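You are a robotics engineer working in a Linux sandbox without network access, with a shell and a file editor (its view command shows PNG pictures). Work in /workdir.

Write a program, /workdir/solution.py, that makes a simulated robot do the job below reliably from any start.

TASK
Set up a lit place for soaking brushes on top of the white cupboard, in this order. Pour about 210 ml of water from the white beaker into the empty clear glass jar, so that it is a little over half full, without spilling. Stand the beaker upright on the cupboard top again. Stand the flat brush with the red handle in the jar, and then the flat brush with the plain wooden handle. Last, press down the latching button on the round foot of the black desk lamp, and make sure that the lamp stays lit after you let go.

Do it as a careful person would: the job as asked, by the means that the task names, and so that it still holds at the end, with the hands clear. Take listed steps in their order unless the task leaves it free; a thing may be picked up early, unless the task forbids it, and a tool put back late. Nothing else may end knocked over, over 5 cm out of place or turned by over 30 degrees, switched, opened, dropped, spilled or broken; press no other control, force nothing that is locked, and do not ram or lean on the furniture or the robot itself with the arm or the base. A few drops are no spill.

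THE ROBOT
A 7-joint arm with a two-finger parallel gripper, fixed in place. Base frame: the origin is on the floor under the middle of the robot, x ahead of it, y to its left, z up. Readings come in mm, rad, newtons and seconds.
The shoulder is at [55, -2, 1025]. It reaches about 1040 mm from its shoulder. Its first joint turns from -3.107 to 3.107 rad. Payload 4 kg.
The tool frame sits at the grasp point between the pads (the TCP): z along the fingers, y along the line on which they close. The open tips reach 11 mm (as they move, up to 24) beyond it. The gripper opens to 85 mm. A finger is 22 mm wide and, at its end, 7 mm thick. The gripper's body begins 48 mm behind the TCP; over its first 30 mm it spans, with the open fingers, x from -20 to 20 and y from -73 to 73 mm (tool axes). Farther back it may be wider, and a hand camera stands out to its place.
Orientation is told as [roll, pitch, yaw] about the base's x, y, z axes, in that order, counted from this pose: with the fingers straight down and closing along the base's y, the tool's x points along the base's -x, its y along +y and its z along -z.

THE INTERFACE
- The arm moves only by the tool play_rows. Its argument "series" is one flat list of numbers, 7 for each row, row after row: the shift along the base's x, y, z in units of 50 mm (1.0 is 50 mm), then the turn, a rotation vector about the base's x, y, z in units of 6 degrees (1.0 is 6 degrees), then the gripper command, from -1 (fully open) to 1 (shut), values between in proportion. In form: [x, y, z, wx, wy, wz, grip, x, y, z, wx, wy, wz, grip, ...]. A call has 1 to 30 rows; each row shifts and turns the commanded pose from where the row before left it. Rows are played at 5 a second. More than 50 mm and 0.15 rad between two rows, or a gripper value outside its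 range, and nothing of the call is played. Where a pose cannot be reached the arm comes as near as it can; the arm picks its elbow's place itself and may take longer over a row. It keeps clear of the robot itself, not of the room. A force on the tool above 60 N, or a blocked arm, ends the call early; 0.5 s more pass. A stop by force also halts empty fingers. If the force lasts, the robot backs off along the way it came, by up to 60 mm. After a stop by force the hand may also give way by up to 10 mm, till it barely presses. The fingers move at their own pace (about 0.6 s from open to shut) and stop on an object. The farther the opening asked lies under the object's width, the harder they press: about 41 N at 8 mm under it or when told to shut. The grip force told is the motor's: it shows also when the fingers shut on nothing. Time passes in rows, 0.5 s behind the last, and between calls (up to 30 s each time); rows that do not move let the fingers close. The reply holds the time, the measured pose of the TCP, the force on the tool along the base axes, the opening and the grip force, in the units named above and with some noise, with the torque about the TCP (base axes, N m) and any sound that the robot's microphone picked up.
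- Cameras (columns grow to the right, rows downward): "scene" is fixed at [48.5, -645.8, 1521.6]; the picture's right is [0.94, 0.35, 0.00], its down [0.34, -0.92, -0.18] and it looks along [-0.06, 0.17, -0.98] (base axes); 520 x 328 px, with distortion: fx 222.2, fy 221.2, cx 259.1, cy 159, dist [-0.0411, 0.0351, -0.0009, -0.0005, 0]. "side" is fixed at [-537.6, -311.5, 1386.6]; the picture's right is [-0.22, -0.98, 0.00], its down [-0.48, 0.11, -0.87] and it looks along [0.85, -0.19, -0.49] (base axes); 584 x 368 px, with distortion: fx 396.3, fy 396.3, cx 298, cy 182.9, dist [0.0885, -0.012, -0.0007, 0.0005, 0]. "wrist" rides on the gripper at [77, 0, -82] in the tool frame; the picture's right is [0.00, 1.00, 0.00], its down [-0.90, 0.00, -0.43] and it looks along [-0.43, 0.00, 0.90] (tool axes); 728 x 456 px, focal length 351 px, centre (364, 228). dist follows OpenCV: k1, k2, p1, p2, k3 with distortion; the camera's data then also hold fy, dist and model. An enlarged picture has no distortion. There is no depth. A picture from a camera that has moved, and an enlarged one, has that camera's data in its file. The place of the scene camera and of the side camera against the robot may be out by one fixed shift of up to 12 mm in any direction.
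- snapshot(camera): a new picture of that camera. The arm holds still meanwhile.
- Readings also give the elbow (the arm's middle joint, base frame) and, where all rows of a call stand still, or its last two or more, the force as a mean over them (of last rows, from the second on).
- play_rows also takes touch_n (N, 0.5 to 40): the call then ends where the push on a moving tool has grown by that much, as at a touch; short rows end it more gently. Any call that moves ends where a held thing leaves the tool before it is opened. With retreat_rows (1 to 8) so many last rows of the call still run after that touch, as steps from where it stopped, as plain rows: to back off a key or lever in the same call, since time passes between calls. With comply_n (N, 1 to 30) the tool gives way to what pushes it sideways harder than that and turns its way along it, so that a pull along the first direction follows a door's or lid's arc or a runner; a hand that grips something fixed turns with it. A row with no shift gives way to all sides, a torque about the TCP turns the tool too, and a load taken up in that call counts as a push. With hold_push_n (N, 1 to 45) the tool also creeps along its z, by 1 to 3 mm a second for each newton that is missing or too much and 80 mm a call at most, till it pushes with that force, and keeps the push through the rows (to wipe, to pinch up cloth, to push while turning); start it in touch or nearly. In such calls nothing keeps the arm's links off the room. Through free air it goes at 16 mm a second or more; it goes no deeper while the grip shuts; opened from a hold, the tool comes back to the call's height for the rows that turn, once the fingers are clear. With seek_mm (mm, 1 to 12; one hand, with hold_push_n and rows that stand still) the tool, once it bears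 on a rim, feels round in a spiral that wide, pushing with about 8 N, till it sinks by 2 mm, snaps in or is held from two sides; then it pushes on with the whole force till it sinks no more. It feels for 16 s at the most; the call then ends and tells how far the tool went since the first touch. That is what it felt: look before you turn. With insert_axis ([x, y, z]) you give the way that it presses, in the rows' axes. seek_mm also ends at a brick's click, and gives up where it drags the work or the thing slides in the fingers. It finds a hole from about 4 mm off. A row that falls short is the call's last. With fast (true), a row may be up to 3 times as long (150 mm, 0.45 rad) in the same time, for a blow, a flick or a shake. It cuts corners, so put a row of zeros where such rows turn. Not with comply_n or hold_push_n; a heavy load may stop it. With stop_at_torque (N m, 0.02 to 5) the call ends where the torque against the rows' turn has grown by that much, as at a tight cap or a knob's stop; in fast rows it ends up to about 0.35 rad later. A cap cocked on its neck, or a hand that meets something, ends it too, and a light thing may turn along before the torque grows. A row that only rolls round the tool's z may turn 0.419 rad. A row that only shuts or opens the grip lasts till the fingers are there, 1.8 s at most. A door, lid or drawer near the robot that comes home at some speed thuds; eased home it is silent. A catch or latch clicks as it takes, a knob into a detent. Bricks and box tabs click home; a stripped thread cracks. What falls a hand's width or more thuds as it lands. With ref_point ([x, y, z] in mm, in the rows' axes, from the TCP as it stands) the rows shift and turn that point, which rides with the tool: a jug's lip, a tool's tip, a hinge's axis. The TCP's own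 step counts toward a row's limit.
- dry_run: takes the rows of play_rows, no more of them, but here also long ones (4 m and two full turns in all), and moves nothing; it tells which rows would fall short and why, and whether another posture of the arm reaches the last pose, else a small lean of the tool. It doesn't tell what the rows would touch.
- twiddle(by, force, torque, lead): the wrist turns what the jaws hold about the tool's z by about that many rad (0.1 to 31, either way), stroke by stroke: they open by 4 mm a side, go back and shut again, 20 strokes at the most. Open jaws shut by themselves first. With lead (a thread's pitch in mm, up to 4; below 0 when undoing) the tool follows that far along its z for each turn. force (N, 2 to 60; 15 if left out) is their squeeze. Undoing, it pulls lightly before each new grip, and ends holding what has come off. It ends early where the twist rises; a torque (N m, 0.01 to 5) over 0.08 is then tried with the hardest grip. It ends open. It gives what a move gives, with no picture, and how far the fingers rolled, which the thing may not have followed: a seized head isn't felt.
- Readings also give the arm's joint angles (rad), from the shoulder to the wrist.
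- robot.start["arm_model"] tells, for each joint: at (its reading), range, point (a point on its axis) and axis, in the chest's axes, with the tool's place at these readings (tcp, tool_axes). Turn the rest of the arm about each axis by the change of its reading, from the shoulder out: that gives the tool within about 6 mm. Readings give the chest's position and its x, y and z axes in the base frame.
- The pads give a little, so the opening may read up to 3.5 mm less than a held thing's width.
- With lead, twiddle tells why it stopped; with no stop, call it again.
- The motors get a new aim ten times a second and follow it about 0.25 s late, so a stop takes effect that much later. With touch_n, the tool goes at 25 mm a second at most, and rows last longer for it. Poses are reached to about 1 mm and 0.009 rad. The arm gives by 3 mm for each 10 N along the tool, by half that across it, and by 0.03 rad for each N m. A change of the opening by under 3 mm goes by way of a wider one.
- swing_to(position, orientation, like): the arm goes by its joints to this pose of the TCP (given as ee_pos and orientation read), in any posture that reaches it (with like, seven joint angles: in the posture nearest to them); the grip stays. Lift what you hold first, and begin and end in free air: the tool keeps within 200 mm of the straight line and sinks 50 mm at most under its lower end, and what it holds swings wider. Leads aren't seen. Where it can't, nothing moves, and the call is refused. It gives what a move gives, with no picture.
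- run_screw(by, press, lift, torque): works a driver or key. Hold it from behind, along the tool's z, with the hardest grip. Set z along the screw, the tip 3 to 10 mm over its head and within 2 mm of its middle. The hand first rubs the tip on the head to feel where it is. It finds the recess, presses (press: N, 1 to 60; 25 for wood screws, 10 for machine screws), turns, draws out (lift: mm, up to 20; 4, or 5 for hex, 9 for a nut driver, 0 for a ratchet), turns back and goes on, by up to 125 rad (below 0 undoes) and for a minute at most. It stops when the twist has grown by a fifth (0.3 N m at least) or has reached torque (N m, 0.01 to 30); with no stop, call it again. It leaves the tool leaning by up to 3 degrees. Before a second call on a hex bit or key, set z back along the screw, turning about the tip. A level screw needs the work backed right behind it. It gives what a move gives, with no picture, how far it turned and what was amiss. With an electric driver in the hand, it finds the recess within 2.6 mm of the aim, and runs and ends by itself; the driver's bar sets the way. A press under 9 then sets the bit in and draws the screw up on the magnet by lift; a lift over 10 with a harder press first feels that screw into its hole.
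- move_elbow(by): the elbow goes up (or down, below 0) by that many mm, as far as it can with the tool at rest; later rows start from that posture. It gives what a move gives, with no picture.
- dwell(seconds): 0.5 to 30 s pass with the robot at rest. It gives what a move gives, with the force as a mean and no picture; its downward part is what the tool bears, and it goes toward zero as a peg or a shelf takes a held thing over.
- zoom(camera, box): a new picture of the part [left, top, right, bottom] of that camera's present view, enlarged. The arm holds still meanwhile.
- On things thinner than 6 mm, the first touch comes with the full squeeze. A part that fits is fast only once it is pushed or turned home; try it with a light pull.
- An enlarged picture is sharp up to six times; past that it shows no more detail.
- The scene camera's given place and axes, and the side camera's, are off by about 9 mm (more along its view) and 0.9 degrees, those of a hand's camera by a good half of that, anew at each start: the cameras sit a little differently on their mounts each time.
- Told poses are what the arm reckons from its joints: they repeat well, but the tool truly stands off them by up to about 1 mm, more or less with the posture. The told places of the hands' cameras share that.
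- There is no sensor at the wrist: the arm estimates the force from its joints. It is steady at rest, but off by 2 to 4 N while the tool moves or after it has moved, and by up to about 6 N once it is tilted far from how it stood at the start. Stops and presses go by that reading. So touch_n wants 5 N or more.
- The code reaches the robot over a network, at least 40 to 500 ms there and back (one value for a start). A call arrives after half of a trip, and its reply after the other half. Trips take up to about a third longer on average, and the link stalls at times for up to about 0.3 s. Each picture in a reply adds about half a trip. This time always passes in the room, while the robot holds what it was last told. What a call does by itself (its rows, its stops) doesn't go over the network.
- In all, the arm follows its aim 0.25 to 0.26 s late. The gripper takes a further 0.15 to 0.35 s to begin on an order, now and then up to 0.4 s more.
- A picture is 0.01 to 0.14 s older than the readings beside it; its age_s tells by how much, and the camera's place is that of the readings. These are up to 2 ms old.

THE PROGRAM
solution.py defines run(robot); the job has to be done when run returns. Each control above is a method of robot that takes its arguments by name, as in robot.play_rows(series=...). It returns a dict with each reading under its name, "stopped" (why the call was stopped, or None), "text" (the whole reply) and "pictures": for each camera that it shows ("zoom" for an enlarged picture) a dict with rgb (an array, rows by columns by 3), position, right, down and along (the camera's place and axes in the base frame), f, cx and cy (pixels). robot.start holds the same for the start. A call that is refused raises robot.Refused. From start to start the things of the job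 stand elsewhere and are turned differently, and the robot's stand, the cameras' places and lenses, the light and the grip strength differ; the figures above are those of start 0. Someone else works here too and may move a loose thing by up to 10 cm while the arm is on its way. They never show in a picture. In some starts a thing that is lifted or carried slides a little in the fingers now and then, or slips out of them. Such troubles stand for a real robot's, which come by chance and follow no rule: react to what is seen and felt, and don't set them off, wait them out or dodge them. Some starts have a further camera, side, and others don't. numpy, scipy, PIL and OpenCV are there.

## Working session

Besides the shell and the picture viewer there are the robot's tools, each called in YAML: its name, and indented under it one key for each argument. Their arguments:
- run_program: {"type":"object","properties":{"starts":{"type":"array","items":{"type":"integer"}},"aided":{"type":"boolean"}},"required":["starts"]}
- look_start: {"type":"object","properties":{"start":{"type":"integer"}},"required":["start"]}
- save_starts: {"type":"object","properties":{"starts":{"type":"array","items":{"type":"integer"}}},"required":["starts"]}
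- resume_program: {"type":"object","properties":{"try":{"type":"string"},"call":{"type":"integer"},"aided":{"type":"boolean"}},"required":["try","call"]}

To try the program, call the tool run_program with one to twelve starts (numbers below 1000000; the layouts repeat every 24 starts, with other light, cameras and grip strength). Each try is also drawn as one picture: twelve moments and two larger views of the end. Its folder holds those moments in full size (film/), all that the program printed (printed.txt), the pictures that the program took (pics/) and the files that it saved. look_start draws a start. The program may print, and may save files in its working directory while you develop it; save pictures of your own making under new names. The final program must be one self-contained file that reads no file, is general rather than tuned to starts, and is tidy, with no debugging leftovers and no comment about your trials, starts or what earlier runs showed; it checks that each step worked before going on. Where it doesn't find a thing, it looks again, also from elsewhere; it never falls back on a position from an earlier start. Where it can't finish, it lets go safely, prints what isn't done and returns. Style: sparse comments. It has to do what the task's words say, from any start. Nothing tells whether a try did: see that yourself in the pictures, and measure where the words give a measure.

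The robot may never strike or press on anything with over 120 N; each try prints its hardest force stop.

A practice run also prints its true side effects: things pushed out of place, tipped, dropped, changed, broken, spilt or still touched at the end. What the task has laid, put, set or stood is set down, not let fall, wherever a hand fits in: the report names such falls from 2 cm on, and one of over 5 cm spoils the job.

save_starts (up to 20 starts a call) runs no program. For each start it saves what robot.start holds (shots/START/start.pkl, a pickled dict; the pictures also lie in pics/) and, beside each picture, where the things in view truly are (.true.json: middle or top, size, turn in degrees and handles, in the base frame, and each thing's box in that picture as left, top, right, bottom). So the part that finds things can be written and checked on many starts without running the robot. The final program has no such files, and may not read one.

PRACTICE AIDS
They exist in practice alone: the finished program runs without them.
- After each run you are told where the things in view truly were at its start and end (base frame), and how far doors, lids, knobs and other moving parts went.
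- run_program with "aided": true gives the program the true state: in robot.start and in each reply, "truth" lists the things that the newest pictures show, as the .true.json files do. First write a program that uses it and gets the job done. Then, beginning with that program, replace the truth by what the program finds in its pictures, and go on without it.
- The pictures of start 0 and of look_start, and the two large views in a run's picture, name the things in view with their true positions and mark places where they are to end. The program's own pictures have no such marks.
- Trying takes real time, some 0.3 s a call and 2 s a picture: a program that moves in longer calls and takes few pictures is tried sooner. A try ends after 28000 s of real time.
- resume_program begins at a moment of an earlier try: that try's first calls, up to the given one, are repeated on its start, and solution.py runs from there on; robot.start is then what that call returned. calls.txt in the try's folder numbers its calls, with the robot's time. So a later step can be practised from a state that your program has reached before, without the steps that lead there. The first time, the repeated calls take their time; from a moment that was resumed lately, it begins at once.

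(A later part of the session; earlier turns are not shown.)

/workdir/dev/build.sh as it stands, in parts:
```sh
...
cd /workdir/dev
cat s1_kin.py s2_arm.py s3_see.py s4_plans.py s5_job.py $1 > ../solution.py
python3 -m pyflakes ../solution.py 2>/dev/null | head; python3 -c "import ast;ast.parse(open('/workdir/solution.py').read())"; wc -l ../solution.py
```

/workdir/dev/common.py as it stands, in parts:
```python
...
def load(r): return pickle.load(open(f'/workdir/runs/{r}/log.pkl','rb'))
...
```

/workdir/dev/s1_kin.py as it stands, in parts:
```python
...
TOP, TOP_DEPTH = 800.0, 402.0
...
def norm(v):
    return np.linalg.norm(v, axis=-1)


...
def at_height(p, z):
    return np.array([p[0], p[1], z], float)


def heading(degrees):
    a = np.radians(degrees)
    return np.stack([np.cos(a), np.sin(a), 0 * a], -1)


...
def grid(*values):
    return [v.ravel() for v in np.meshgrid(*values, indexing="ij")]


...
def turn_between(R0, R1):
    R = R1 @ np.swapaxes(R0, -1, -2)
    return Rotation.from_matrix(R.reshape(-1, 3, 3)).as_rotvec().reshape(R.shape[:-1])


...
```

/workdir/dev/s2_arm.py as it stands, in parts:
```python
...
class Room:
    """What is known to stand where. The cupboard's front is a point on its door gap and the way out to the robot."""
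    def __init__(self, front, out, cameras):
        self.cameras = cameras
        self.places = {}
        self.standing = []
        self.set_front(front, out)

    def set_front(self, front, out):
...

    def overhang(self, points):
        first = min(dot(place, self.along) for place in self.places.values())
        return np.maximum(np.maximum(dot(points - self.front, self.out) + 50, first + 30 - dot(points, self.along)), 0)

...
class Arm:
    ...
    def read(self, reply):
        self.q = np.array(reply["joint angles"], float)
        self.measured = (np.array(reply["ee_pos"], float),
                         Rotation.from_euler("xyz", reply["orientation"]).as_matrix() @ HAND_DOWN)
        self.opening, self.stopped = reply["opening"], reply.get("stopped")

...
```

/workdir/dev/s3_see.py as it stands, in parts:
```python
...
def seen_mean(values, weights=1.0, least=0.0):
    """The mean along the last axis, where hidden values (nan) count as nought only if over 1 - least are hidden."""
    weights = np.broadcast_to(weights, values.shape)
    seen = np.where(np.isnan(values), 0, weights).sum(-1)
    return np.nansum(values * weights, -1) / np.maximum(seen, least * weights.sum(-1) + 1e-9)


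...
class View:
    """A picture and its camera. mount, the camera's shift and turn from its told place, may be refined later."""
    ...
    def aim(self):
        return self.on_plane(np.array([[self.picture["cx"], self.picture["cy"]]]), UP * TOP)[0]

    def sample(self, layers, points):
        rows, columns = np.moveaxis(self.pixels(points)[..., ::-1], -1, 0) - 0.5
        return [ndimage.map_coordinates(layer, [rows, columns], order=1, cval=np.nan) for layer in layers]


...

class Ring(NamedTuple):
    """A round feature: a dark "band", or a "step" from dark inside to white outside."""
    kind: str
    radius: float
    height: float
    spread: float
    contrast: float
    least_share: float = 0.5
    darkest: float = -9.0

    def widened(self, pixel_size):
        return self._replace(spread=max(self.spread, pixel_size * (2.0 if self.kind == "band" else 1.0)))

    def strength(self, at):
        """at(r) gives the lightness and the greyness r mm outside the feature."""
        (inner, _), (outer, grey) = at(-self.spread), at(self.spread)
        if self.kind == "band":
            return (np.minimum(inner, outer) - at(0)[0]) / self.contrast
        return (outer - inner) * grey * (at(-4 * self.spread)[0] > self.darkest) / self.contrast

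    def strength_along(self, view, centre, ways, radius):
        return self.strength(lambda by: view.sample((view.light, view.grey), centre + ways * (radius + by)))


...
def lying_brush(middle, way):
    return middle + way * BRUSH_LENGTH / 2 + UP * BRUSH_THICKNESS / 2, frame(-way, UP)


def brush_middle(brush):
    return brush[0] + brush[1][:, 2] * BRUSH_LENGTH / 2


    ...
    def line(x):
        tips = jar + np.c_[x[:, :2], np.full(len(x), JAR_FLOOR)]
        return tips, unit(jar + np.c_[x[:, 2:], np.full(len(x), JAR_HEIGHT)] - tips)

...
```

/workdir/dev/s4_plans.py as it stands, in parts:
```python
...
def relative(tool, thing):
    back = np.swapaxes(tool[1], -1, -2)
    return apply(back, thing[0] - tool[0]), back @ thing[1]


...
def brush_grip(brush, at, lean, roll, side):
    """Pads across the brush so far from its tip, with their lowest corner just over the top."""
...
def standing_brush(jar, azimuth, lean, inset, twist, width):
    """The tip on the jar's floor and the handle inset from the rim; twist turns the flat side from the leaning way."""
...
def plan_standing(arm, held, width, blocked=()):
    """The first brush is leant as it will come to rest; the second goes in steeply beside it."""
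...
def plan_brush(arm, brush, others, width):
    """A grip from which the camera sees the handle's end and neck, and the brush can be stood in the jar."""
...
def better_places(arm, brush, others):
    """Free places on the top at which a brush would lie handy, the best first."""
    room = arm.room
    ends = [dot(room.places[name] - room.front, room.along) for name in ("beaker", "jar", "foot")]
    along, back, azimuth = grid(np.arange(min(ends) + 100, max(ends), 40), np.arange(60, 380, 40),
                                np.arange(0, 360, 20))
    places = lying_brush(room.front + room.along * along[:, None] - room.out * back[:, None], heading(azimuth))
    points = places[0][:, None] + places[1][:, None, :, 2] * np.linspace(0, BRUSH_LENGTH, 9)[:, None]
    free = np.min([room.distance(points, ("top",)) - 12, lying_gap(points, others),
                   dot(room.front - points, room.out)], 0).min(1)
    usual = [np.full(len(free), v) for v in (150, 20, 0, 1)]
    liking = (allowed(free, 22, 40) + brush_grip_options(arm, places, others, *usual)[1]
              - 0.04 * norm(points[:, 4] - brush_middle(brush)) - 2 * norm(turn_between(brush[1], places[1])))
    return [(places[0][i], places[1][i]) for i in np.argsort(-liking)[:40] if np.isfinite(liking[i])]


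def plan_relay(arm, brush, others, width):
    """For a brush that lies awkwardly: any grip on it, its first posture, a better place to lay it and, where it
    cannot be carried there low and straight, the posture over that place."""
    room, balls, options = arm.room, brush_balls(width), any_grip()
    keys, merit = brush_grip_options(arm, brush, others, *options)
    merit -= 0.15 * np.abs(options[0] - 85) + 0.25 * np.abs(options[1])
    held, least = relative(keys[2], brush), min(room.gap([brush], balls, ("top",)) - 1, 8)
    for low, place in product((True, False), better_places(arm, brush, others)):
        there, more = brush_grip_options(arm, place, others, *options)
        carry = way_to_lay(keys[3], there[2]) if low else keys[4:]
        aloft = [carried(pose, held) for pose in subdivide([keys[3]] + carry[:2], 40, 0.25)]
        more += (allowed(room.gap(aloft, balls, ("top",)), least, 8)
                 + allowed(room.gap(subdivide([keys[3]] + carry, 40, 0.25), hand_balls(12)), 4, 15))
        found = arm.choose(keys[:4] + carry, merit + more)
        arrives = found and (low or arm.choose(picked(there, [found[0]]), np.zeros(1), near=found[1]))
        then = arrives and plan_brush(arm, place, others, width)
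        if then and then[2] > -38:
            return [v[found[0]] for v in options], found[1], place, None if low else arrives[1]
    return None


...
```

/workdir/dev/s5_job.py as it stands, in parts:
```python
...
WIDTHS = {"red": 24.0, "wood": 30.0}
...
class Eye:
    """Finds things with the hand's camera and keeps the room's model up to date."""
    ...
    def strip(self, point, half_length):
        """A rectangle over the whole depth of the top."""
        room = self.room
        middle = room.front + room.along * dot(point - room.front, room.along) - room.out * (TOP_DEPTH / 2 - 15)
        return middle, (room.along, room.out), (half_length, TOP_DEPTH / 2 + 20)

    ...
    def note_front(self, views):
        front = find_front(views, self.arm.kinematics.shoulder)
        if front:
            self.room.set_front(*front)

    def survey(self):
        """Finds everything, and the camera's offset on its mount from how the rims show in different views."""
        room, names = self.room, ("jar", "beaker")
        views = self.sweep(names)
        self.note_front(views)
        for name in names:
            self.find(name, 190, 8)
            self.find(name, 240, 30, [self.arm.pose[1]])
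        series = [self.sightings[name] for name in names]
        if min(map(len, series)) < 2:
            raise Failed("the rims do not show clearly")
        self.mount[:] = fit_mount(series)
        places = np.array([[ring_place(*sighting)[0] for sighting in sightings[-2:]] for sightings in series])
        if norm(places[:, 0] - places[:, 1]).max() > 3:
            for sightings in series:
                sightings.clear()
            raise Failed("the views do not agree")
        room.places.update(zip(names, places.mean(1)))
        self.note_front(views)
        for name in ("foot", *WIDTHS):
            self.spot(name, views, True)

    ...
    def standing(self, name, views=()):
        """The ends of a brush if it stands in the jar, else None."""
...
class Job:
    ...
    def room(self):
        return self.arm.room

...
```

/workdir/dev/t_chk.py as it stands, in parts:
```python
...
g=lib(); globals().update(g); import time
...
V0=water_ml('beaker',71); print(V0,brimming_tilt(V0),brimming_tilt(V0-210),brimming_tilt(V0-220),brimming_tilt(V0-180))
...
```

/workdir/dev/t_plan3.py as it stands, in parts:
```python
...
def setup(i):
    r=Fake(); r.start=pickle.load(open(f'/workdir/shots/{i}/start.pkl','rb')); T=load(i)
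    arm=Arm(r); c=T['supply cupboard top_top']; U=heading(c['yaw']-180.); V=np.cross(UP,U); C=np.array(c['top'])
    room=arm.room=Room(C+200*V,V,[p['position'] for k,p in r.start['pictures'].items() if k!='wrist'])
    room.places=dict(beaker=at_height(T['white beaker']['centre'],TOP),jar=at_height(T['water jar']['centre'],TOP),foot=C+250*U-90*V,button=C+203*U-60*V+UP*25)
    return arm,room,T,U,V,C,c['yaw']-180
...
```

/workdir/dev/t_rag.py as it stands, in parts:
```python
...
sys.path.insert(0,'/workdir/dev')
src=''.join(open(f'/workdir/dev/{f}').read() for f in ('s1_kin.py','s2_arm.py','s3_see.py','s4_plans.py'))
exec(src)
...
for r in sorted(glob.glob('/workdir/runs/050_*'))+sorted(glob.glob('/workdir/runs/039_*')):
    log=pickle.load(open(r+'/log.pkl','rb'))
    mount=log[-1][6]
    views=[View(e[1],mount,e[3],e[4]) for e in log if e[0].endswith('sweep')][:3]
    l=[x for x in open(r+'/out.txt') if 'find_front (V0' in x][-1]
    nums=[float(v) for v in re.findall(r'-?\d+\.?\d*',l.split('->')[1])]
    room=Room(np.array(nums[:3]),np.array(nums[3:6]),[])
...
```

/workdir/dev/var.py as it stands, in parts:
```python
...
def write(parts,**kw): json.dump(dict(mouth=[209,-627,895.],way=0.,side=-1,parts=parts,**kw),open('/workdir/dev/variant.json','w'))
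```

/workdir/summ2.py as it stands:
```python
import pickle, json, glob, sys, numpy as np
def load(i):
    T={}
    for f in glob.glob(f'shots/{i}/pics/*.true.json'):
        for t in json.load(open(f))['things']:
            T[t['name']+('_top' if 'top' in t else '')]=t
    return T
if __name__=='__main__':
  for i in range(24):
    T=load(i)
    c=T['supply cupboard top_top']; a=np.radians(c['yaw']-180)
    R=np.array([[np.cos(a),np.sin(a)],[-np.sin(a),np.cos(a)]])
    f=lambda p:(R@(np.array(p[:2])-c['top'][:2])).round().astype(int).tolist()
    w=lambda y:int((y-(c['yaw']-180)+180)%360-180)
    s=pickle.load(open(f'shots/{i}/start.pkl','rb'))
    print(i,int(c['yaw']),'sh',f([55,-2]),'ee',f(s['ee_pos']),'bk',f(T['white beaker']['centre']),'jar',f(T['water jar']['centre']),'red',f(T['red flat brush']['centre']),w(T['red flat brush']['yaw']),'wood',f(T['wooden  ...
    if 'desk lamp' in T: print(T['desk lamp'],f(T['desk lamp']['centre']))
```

View /workdir/pics/a.png

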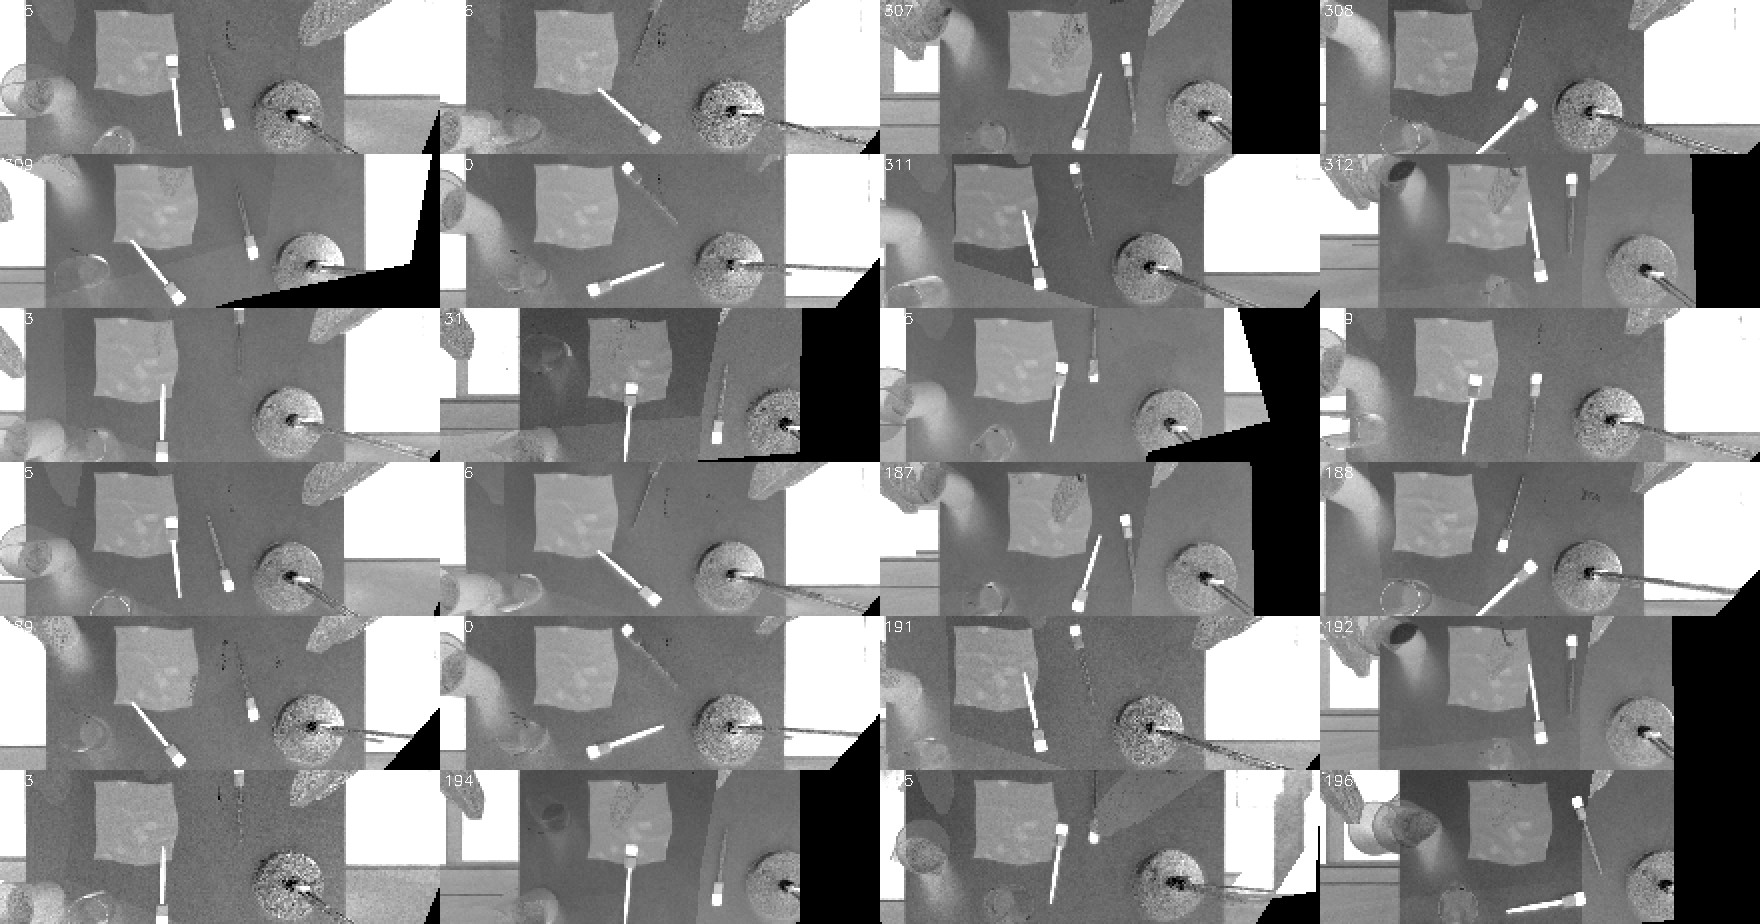

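```bash
cd /workdir/dev; sed -n 1,40p s1_kin.py; cat t_plan5.py; ls -t t_plan* t_bad*; grep -h "plan_relay" ../runs/0{32,33,34,39,50}_*/out.txt | wc -l
```

```text
from contextlib import suppress
from itertools import product
from typing import NamedTuple

import cv2
import numpy as np
from scipy import ndimage
from scipy.optimize import least_squares
from scipy.signal import fftconvolve
from scipy.spatial.transform import Rotation

UP = np.array([0.0, 0.0, 1.0])
HAND_DOWN = np.diag([-1.0, 1.0, -1.0])
CAMERA_AT = np.array([77.0, 0.0, -82.0])
CAMERA_TILT = 25.4
MAST_AT = np.array([-70.0, 165.0, 0.0])

# Sizes of the things, in mm.
TOP, TOP_DEPTH = 800.0, 402.0
BEAKER_HEIGHT, BEAKER_OUT, BEAKER_IN, BEAKER_FLOOR, BEAKER_TAPER = 120.0, 47.5, 45.0, 4.0, 0.04
JAR_HEIGHT, JAR_OUT, JAR_IN, JAR_FLOOR = 95.0, 39.0, 36.5, 5.0
BRUSH_LENGTH, BRUSH_THICKNESS = 200.0, 10.0
FOOT_RADIUS, BUTTON_RADIUS, BUTTON_HEIGHT = 85.0, 8.0, 25.0
WANTED_ML = 210.0


class Failed(Exception):
    pass


class NoWay(Failed):
    pass


# ---------------------------------------------------------------- geometry

def unit(v):
    v = np.asarray(v, float)
    return v / np.maximum(np.linalg.norm(v, axis=-1, keepdims=True), 1e-9)

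import sys
exec(open('/workdir/dev/t_plan3.py').read().split("if __name__")[0])
for lean, depth in ((0,38),(10,36),(15,32)):
  print('lean', lean)
  for i in range(24):
    arm,room,T,U,V,C,y0=setup(i)
    uv=lambda p:(int((p-C)@U),int((p-C)@V))
    arm.q=np.array([-1.2,.2,0,1.7,0,1.,0])
    az, off, side = grid(np.arange(0,360,2.5)+y0, (0,4,8,12), (-1,1))
    mouth = room.places["jar"] + UP * JAR_HEIGHT + room.out * off[:, None]; way = heading(az)
    g, b = beaker_grip(room.places["beaker"], az+180, side, lean+0*az); held = relative(shifted(g,-UP*(depth-12)), b)
    beakers = [over_jar(mouth, way, 8, 30., 20), over_jar(mouth, way, 8, 43.)] + [over_jar(mouth, way, 0, tilt) for tilt in (60.0, 76.0)]
    tools = [holding(b, held) for b in beakers]
    hg = room.gap(tools, hand_balls(5), ("beaker",)); bg = room.gap(beakers, beaker_balls(), ("beaker", "jar"))
    merit = allowed(hg, 5, 25, 1.5) + in_reach(arm, tools) + allowed(bg, 3, 10, 3) - 1.6*off
    f = arm.choose(tools, merit)
    k = merit.argmax()
    print(i, 'jar', uv(room.places['jar']), 'best geo %.0f way %.0f' % (merit[k], (az[k]-y0+180)%360-180), 'n', np.isfinite(merit).sum(), f and ('way %d side %d off %d hg %.0f bg %.0f mark %.0f' % ((az[f[0]]-y0+180)%360-180, side[f[0]], off[f[0]], hg[f[0]], bg[f[0]], f[2]), f[1]), flush=True)
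t_bad2.py
t_bad.py
t_plan5.py
t_plan4.py
t_plan3.py
t_plan2.py
t_plan.py
48
```

```bash
cd /workdir/dev; sed -n 1,30p t_plan3.py; cat t_bad2.py; nproc
```

```text
import sys,pickle,time
sys.path.insert(0,'/workdir')
exec(''.join(open('/workdir/dev/'+f).read() for f in ('s1_kin.py','s2_arm.py','s3_see.py','s4_plans.py')))
import os; os.chdir('/workdir')
from summ2 import load
class Fake:
    class Refused(Exception): pass
def setup(i):
    r=Fake(); r.start=pickle.load(open(f'/workdir/shots/{i}/start.pkl','rb')); T=load(i)
    arm=Arm(r); c=T['supply cupboard top_top']; U=heading(c['yaw']-180.); V=np.cross(UP,U); C=np.array(c['top'])
    room=arm.room=Room(C+200*V,V,[p['position'] for k,p in r.start['pictures'].items() if k!='wrist'])
    room.places=dict(beaker=at_height(T['white beaker']['centre'],TOP),jar=at_height(T['water jar']['centre'],TOP),foot=C+250*U-90*V,button=C+203*U-60*V+UP*25)
    return arm,room,T,U,V,C,c['yaw']-180
np.set_printoptions(precision=2,suppress=True,linewidth=200)
if __name__=='__main__':
 for i in map(int,sys.argv[1:]) if sys.argv[1:] else range(24):
    arm,room,T,U,V,C,y0=setup(i); out=[]
    w=lambda v:int((np.degrees(np.arctan2(v[1],v[0]))-y0+180)%360-180)
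    uv=lambda p:(int((p-C)@U),int((p-C)@V))
    arm.q=np.array([-.8,.1,0,1.7,0,1.,0])
    B={wd:lying_brush(at_height(T[name]['centre'],TOP),heading(T[name]['yaw'])) for name,wd in (('red flat brush',24),('wooden paste brush',30))}
    for wd in (24,30):
        t=time.time(); br=B[wd]; others=[B[30]] if wd==24 else []
        f=plan_brush(arm,br,others,wd)
        if not f:
            r=plan_relay(arm,br,others,wd)
            if not r: out.append('NO RELAY'); continue
            out.append(f'relay {np.array(r[0])}')
            br=r[2]; f=plan_brush(arm,br,others,wd)
        held=relative(brush_grip(br,*f[0]),br)
import sys
exec(open('/workdir/dev/t_plan3.py').read().split("if __name__")[0])
for kind in sys.argv[1]:
  for k,(i,b,others,w,standing) in enumerate(pickle.load(open(f'/workdir/dev/bad{kind}.pkl','rb'))):
    arm,room,T,U,V,C,y0=setup(i); room.places.pop('button'); room.standing=standing; arm.q=np.array([-1.2,.2,0,1.7,0,1.,0])
    t=time.time(); out=[]
    for _ in range(5):
        if plan_brush(arm,b,others,w): out.append('GRIP'); break
        p=plan_relay(arm,b,others,w)
        if p: out.append('RELAY' if p[3] is None else 'SWING'); break
        p=plan_drag(arm,b,others,w)
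        if not p: out.append('none'); break
        out.append('drag(at %.0f az %d lean %d pull %d,%d)'%(norm(level(p[0][0]-b[0])),(p[0][1]-y0)%360,p[0][2],p[2]@U,p[2]@V)); b=shifted(b,p[2])
    print(kind,k,i,*out,'%.0fs'%(time.time()-t),flush=True)
2
```

```bash
cd /workdir/dev; python3 - <<'EOF'
def sub(f, old, new):
    s=open(f).read(); assert s.count(old)==1, (f, old); open(f,'w').write(s.replace(old,new))
sub('s1_kin.py', "from scipy.spatial.transform import Rotation\n", "from scipy.spatial import cKDTree\nfrom scipy.spatial.transform import Rotation\n")
sub('s2_arm.py', "        self.standing = []\n        self.set_front", "        self.standing = []\n        self.cloth = np.zeros((0, 3))\n        self.set_front")
sub('s2_arm.py', "    def overhang(self, points):\n        first", """    def from_cloth(self, points):
        return cKDTree(self.cloth).query(at_height(points, TOP))[0]

    def overhang(self, points):
        first""")
sub('s3_see.py', "class Ring(NamedTuple):", '''def find_cloth(views, middle, axes, spans):
    """The points of a level rectangle that lie in broad patches yellower than the bare top."""
    a, b = (np.arange(-span, span, 8.0) for span in spans)
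    spots = middle + a[:, None, None] * axes[0] + b[None, :, None] * axes[1]
    hues = [view.sample([view.yellow], spots)[0] for view in views]
    hue = np.fmin.reduce([hue - np.nanpercentile(hue, 15) for hue in hues])
    return spots[ndimage.binary_opening(ndimage.median_filter(hue > 0.045, 3), np.ones((12, 12)))]


class Ring(NamedTuple):''')
sub('s5_job.py', "        self.note_front(views)\n        for name in (\"foot\", *WIDTHS):", "        self.note_front(views)\n        room.cloth = find_cloth(views, *self.strip(views[0].aim(), 520))\n        for name in (\"foot\", *WIDTHS):")
EOF
grep -n "def at_height" -A4 s1_kin.py
cat > t_rag2.py <<'EOF'
import sys, glob, pickle, re
src=''.join(open(f'/workdir/dev/{f}').read() for f in ('s1_kin.py','s2_arm.py','s3_see.py','s4_plans.py','s5_job.py'))
exec(src)
rows=[]
for r in sorted(sum((glob.glob(f'/workdir/runs/0{k}_*') for k in (32,33,34,39,50)),[])):
    try: log=pickle.load(open(r+'/log.pkl','rb'))
    except Exception: continue
    mount=log[-1][6]
    views=[View(e[1],mount,e[3],e[4]) for e in log if e[0].endswith('sweep')][:3]
    l=[x for x in open(r+'/out.txt') if 'find_front (V0' in x and 'None' not in x][-1]
    nums=[float(v) for v in re.findall(r'-?\d+\.?\d*',l.split('->')[1])]
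    eye=Eye(None,None); room=eye.room=Room(np.array(nums[:3]),np.array(nums[3:6]),[])
    area=eye.strip(views[0].aim(),520)
    room.cloth=find_cloth(views,*area)
    a,b=np.arange(-520,520,4.),np.arange(-220,220,4.)
    pts=area[0]+a[None,:,None]*room.along+b[:,None,None]*room.out
    im=np.nan_to_num(np.stack(views[1].sample([views[1].picture['rgb'][...,k].astype(float) for k in (2,1,0)],pts),-1)).astype(np.uint8)
    on=room.from_cloth(pts)<6; im[on]=im[on]*0.6+np.array([0,0,100])
    cv2.putText(im,r[-3:],(3,15),0,0.5,(0,255,255),1); rows.append(im)
while len(rows)%7: rows.append(rows[0]*0)
cv2.imwrite('/workdir/pics/a.png',np.vstack([np.hstack(rows[i:i+7]) for i in range(0,len(rows),7)]))
r0=Room(np.zeros(3),np.array([0,1,0.]),[]); print(r0.from_cloth(np.zeros((2,3,3))))
EOF
python3 t_rag2.py 2>&1 | tail
```

```text
51:def at_height(p, z):
52-    return np.array([p[0], p[1], z], float)
53-
54-
55-def heading(degrees):
Traceback (most recent call last):
  File "/workdir/dev/t_rag2.py", line 18, in <module>
    on=room.from_cloth(pts)<6; im[on]=im[on]*0.6+np.array([0,0,100])
       ~~~~~~~~~~~~~~~^^^^^
  File "<string>", line 246, in from_cloth
  File "<string>", line 52, in at_height
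ValueError: setting an array element with a sequence. The requested array has an inhomogeneous shape after 1 dimensions. The detected shape was (3,) + inhomogeneous part.
```

View /workdir/pics/a.png

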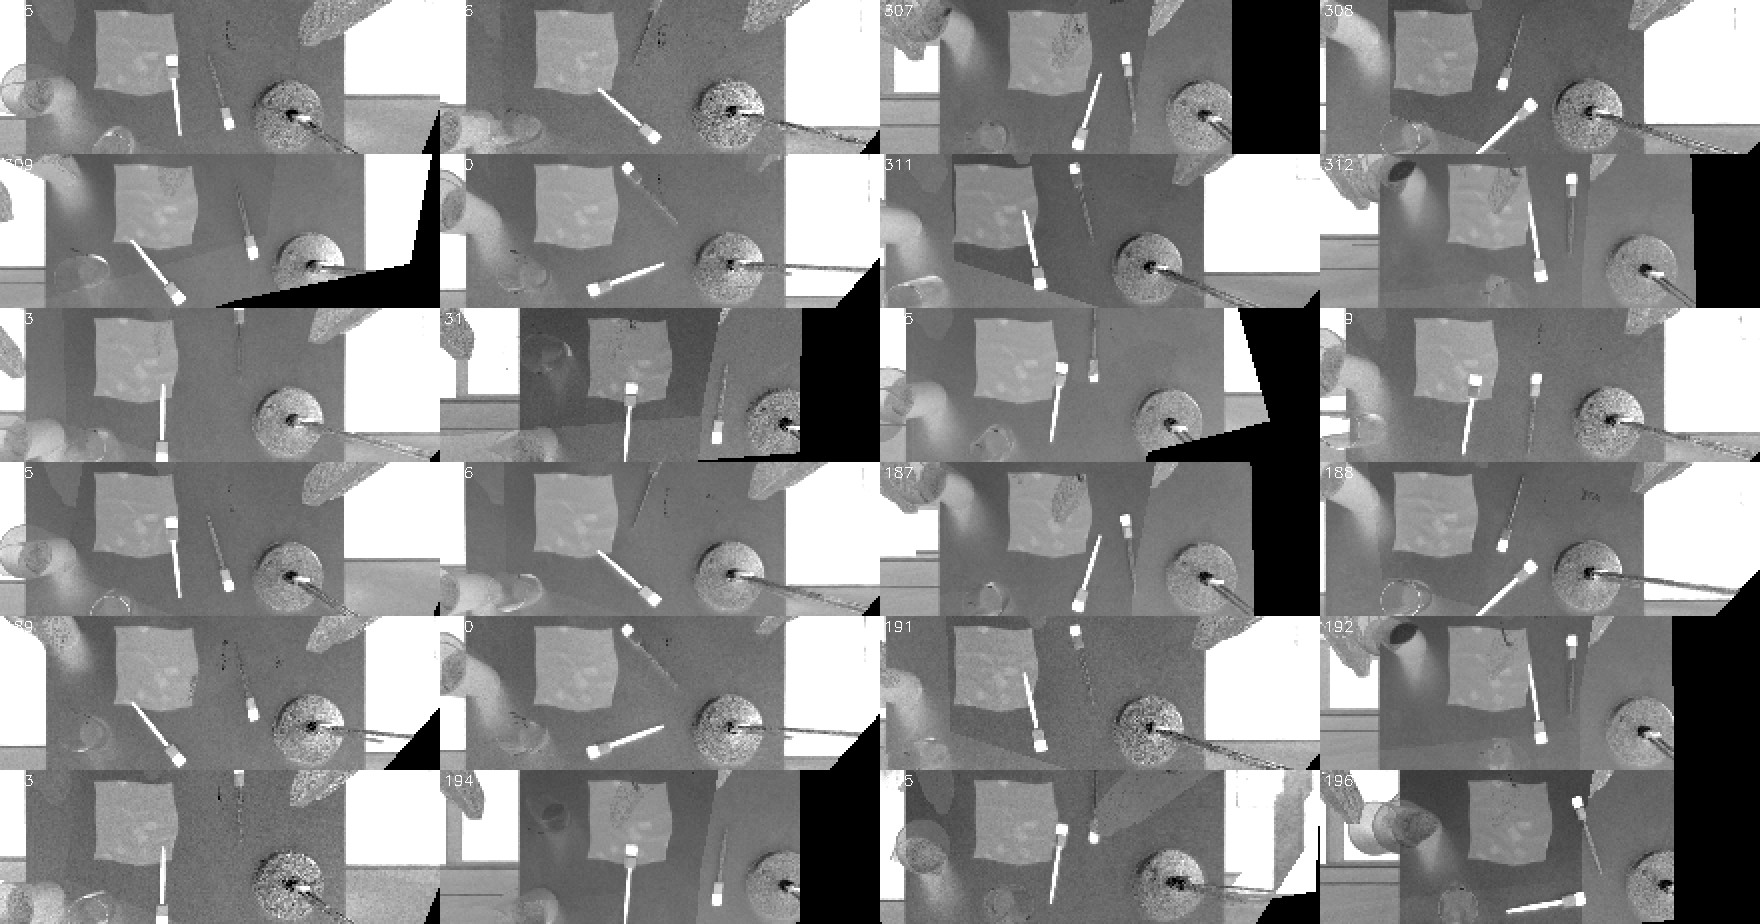

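```bash
cd /workdir/dev; python3 - <<'EOF'
def sub(f, old, new):
    s=open(f).read(); assert s.count(old)==1, (f, old); open(f,'w').write(s.replace(old,new))
sub('s2_arm.py', "cKDTree(self.cloth).query(at_height(points, TOP))[0]", "cKDTree(self.cloth[:, :2]).query(points[..., :2])[0]")
EOF
python3 t_rag2.py 2>&1 | tail
```

```text
[[inf inf inf]
 [inf inf inf]]
```

View /workdir/pics/a.png

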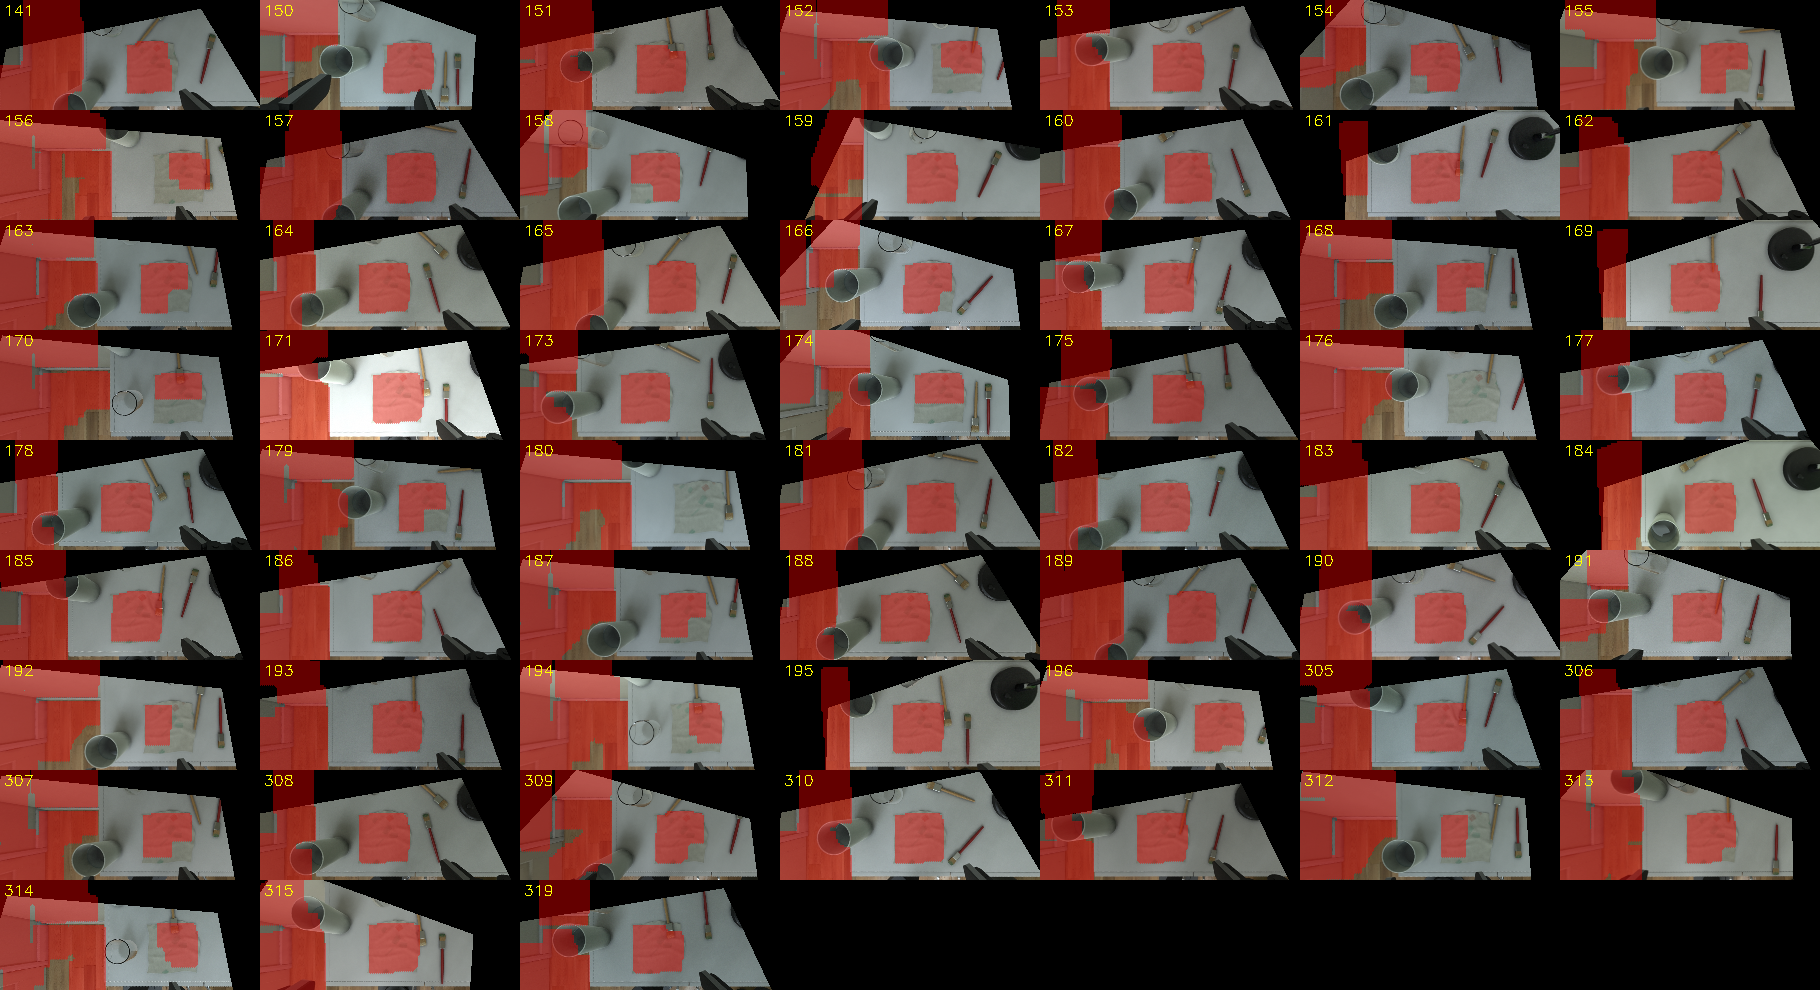

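```bash
cd /workdir/dev; python3 - <<'EOF'
def sub(f, old, new):
    s=open(f).read(); assert s.count(old)==1, (f, old); open(f,'w').write(s.replace(old,new))
sub('s3_see.py', """    hues = [view.sample([view.yellow], spots)[0] for view in views]
    hue = np.fmin.reduce([hue - np.nanpercentile(hue, 15) for hue in hues])
    return spots[ndimage.binary_opening(ndimage.median_filter(hue > 0.045, 3), np.ones((12, 12)))]
""", """    hues = [view.sample([np.where(view.light > -0.7, view.yellow, np.nan)], spots)[0] for view in views]
    hues = [hue - np.nanpercentile(hue, 15) for hue in hues if np.isfinite(hue).any()]
    yellower = seen_mean(np.stack([0 * spots[..., 0] + np.nan, *hues], -1)) > 0.045
    return spots[ndimage.binary_opening(ndimage.median_filter(yellower, 5), np.ones((10, 10)))]
""")
sub('s5_job.py', "        room.cloth = find_cloth(views, *self.strip(views[0].aim(), 520))\n", "        room.cloth = find_cloth(views, *self.strip(places.mean((0, 1)) + room.along * 280, 280))\n")
s=open('t_rag2.py').read()
s=s.replace("    area=eye.strip(views[0].aim(),520)\n    room.cloth=find_cloth(views,*area)\n","""    pl=[np.array([float(v) for v in re.findall(r'-?\\d+\\.?\\d*',[x for x in open(r+'/out.txt') if f'spot {n} True' in x][0].split('True')[1])][:3]) for n in ('jar','beaker')]
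    area=eye.strip(np.mean(pl,0)+room.along*280,280)
    room.cloth=find_cloth(views,*area)
""")
open('t_rag2.py','w').write(s)
EOF
python3 t_rag2.py 2>&1 | tail
```

```text
[[inf inf inf]
 [inf inf inf]]
```

View /workdir/pics/a.png

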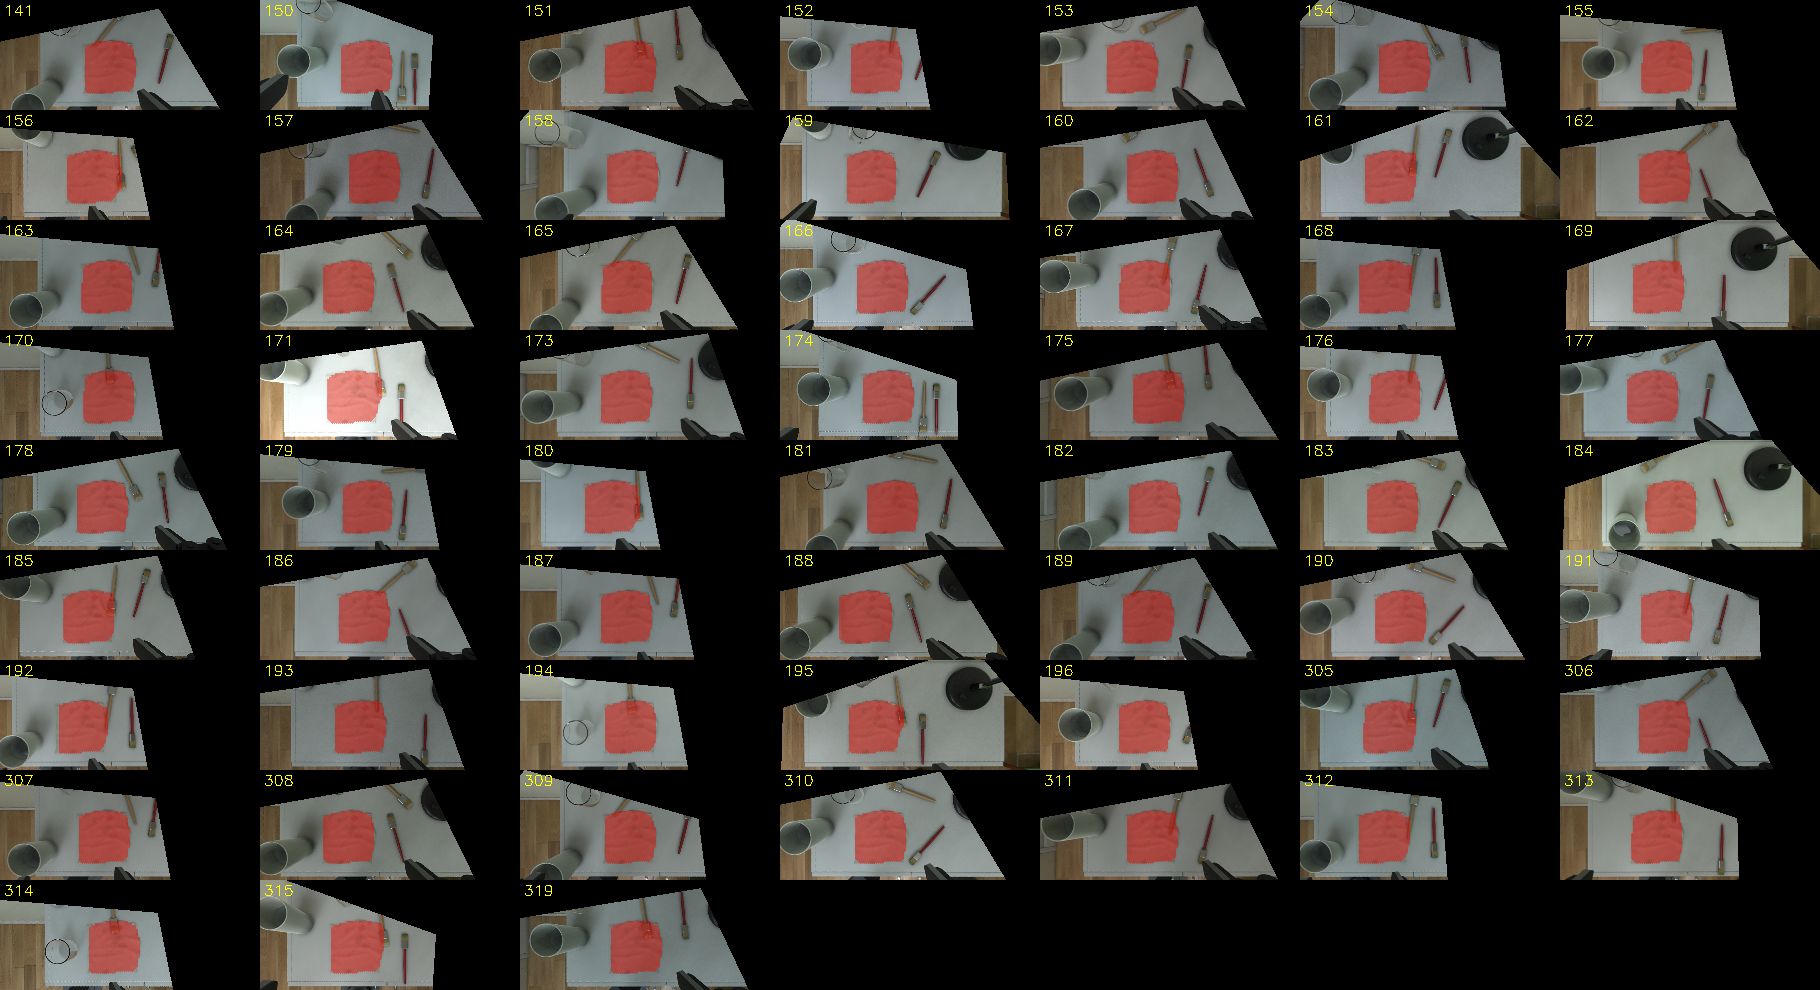

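```bash
cd /workdir/dev; python3 - <<'EOF'
def sub(f, old, new):
    s=open(f).read(); assert s.count(old)==1, (f, old); open(f,'w').write(s.replace(old,new))
sub('s3_see.py', """    hues = [hue - np.nanpercentile(hue, 15) for hue in hues if np.isfinite(hue).any()]
    yellower = seen_mean(np.stack([0 * spots[..., 0] + np.nan, *hues], -1)) > 0.045
""", """    hues = [hue - np.nanpercentile(hue, 15) if np.isfinite(hue).any() else hue for hue in hues]
    yellower = seen_mean(np.stack(hues, -1)) > 0.045
""")
sub('s4_plans.py', """    return [(places[0][i], places[1][i]) for i in np.argsort(-liking)[:40] if np.isfinite(liking[i])]
""", """    bare = room.from_cloth(points).min(1) > 25
    order = np.argsort(-liking)[:np.isfinite(liking).sum()]
    return [[(places[0][i], places[1][i]) for i in order[among[order]][:30]] for among in (bare, ~bare)]
""")
sub('s4_plans.py', '''    """Free places on the top at which a brush would lie handy, the best first."""''', '''    """Free places at which a brush would lie handy, the best first: those on the bare top and those on cloth."""''')
sub('s4_plans.py', """    for low, place in product((True, False), better_places(arm, brush, others)):
""", """    bare, on_cloth = better_places(arm, brush, others)
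    for low, place in [*product((True,), bare + on_cloth), *product((False,), bare + on_cloth)]:
""")
EOF
cat > t_rag3.py <<'EOF'
import sys
exec(open('/workdir/dev/t_plan3.py').read().split("if __name__")[0])
for i in range(int(sys.argv[1]),24,2):
    arm,room,T,U,V,C,y0=setup(i); room.places.pop('button')
    uv=lambda p:(int((p-C)@U),int((p-C)@V))
    a,b=grid(np.arange(-229,-24,8.),np.arange(-30,170,8.)); cloth=C+a[:,None]*U+b[:,None]*V
    arm.q=np.array([-1.2,.2,0,1.7,0,1.,0])
    B={wd:lying_brush(at_height(T[name]['centre'],TOP),heading(T[name]['yaw'])) for name,wd in (('red flat brush',24),('wooden paste brush',30))}
    for wd in (24,30):
        br=B[wd]; others=[B[30]] if wd==24 else []
        f=plan_brush(arm,br,others,wd); line=[]
        if not f:
            for c in (np.zeros((0,3)),cloth):
                room.cloth=c; t=time.time(); r=plan_relay(arm,br,others,wd); t=time.time()-t; room.cloth=cloth
                if not r: line.append('NONE'); continue
                pts=r[2][0]+r[2][1][:,2]*np.linspace(0,200,9)[:,None]; f=plan_brush(arm,r[2],others,wd)
                line.append('%s gap %3.0f moved %3.0f turn %3.0f then %.0f %.0fs'%('low ' if r[3] is None else 'HIGH',room.from_cloth(pts).min(),norm(brush_middle(r[2])-brush_middle(br)),np.degrees(norm(turn_between(br[1],r[2][1]))),f[2],t))
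            print(i,wd,' | '.join(line),flush=True)
            if r: br=r[2]
        if f and wd==24:
            held=relative(brush_grip(br,*f[0]),br); p=plan_standing(arm,held,wd); g=standing_brush(room.places['jar'],*p[0],wd); room.standing.append((g[0],g[0]+g[1][:,2]*200))
EOF
export OMP_NUM_THREADS=1; (python3 t_rag3.py 0 > /tmp/r0.txt 2>&1 &  python3 t_rag3.py 1 > /tmp/r1.txt 2>&1; wait); sort -n /tmp/r0.txt /tmp/r1.txt
```

```text
0 24 low  gap   4 moved  58 turn 109 then -12 1s | low  gap  38 moved  24 turn 149 then -22 1s
2 30 low  gap  36 moved   9 turn 105 then -16 1s | low  gap  36 moved   9 turn 105 then -16 1s
3 30 low  gap   2 moved  25 turn  87 then -14 1s | low  gap  28 moved  65 turn 107 then -15 1s
4 24 low  gap  26 moved  38 turn  49 then -26 1s | low  gap  26 moved  38 turn  49 then -26 0s
4 30 low  gap  36 moved  57 turn  30 then -14 1s | low  gap  36 moved  57 turn  30 then -14 1s
5 24 low  gap  69 moved  18 turn  57 then -12 0s | low  gap  69 moved  18 turn  57 then -12 0s
7 24 low  gap  17 moved  89 turn  49 then -7 0s | low  gap  55 moved  97 turn  49 then -8 0s
7 30 low  gap  21 moved  13 turn  85 then -14 1s | low  gap  28 moved  27 turn 105 then -14 1s
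9 30 low  gap   1 moved 107 turn   1 then -32 1s | low  gap  53 moved 111 turn 121 then -19 1s
10 24 low  gap   9 moved  95 turn  73 then -25 1s | low  gap  57 moved  67 turn  33 then -37 1s
10 30 low  gap  36 moved  12 turn  47 then -17 1s | low  gap  36 moved  12 turn  47 then -17 1s
12 24 low  gap 108 moved  10 turn  40 then -14 1s | low  gap 108 moved  10 turn  40 then -14 1s
12 30 low  gap   2 moved  13 turn  87 then -19 1s | low  gap  35 moved  83 turn  27 then -35 1s
15 30 low  gap  28 moved  44 turn  44 then -17 1s | low  gap  28 moved  44 turn  44 then -17 1s
16 30 low  gap  44 moved  48 turn  48 then -23 1s | low  gap  44 moved  48 turn  48 then -23 1s
17 30 low  gap   3 moved  27 turn  81 then -17 1s | low  gap  28 moved  59 turn 121 then -17 1s
19 24 low  gap  88 moved 102 turn  38 then -21 1s | low  gap  88 moved 102 turn  38 then -21 1s
20 30 low  gap  28 moved  60 turn  68 then -30 1s | low  gap  28 moved  60 turn  68 then -30 1s
```

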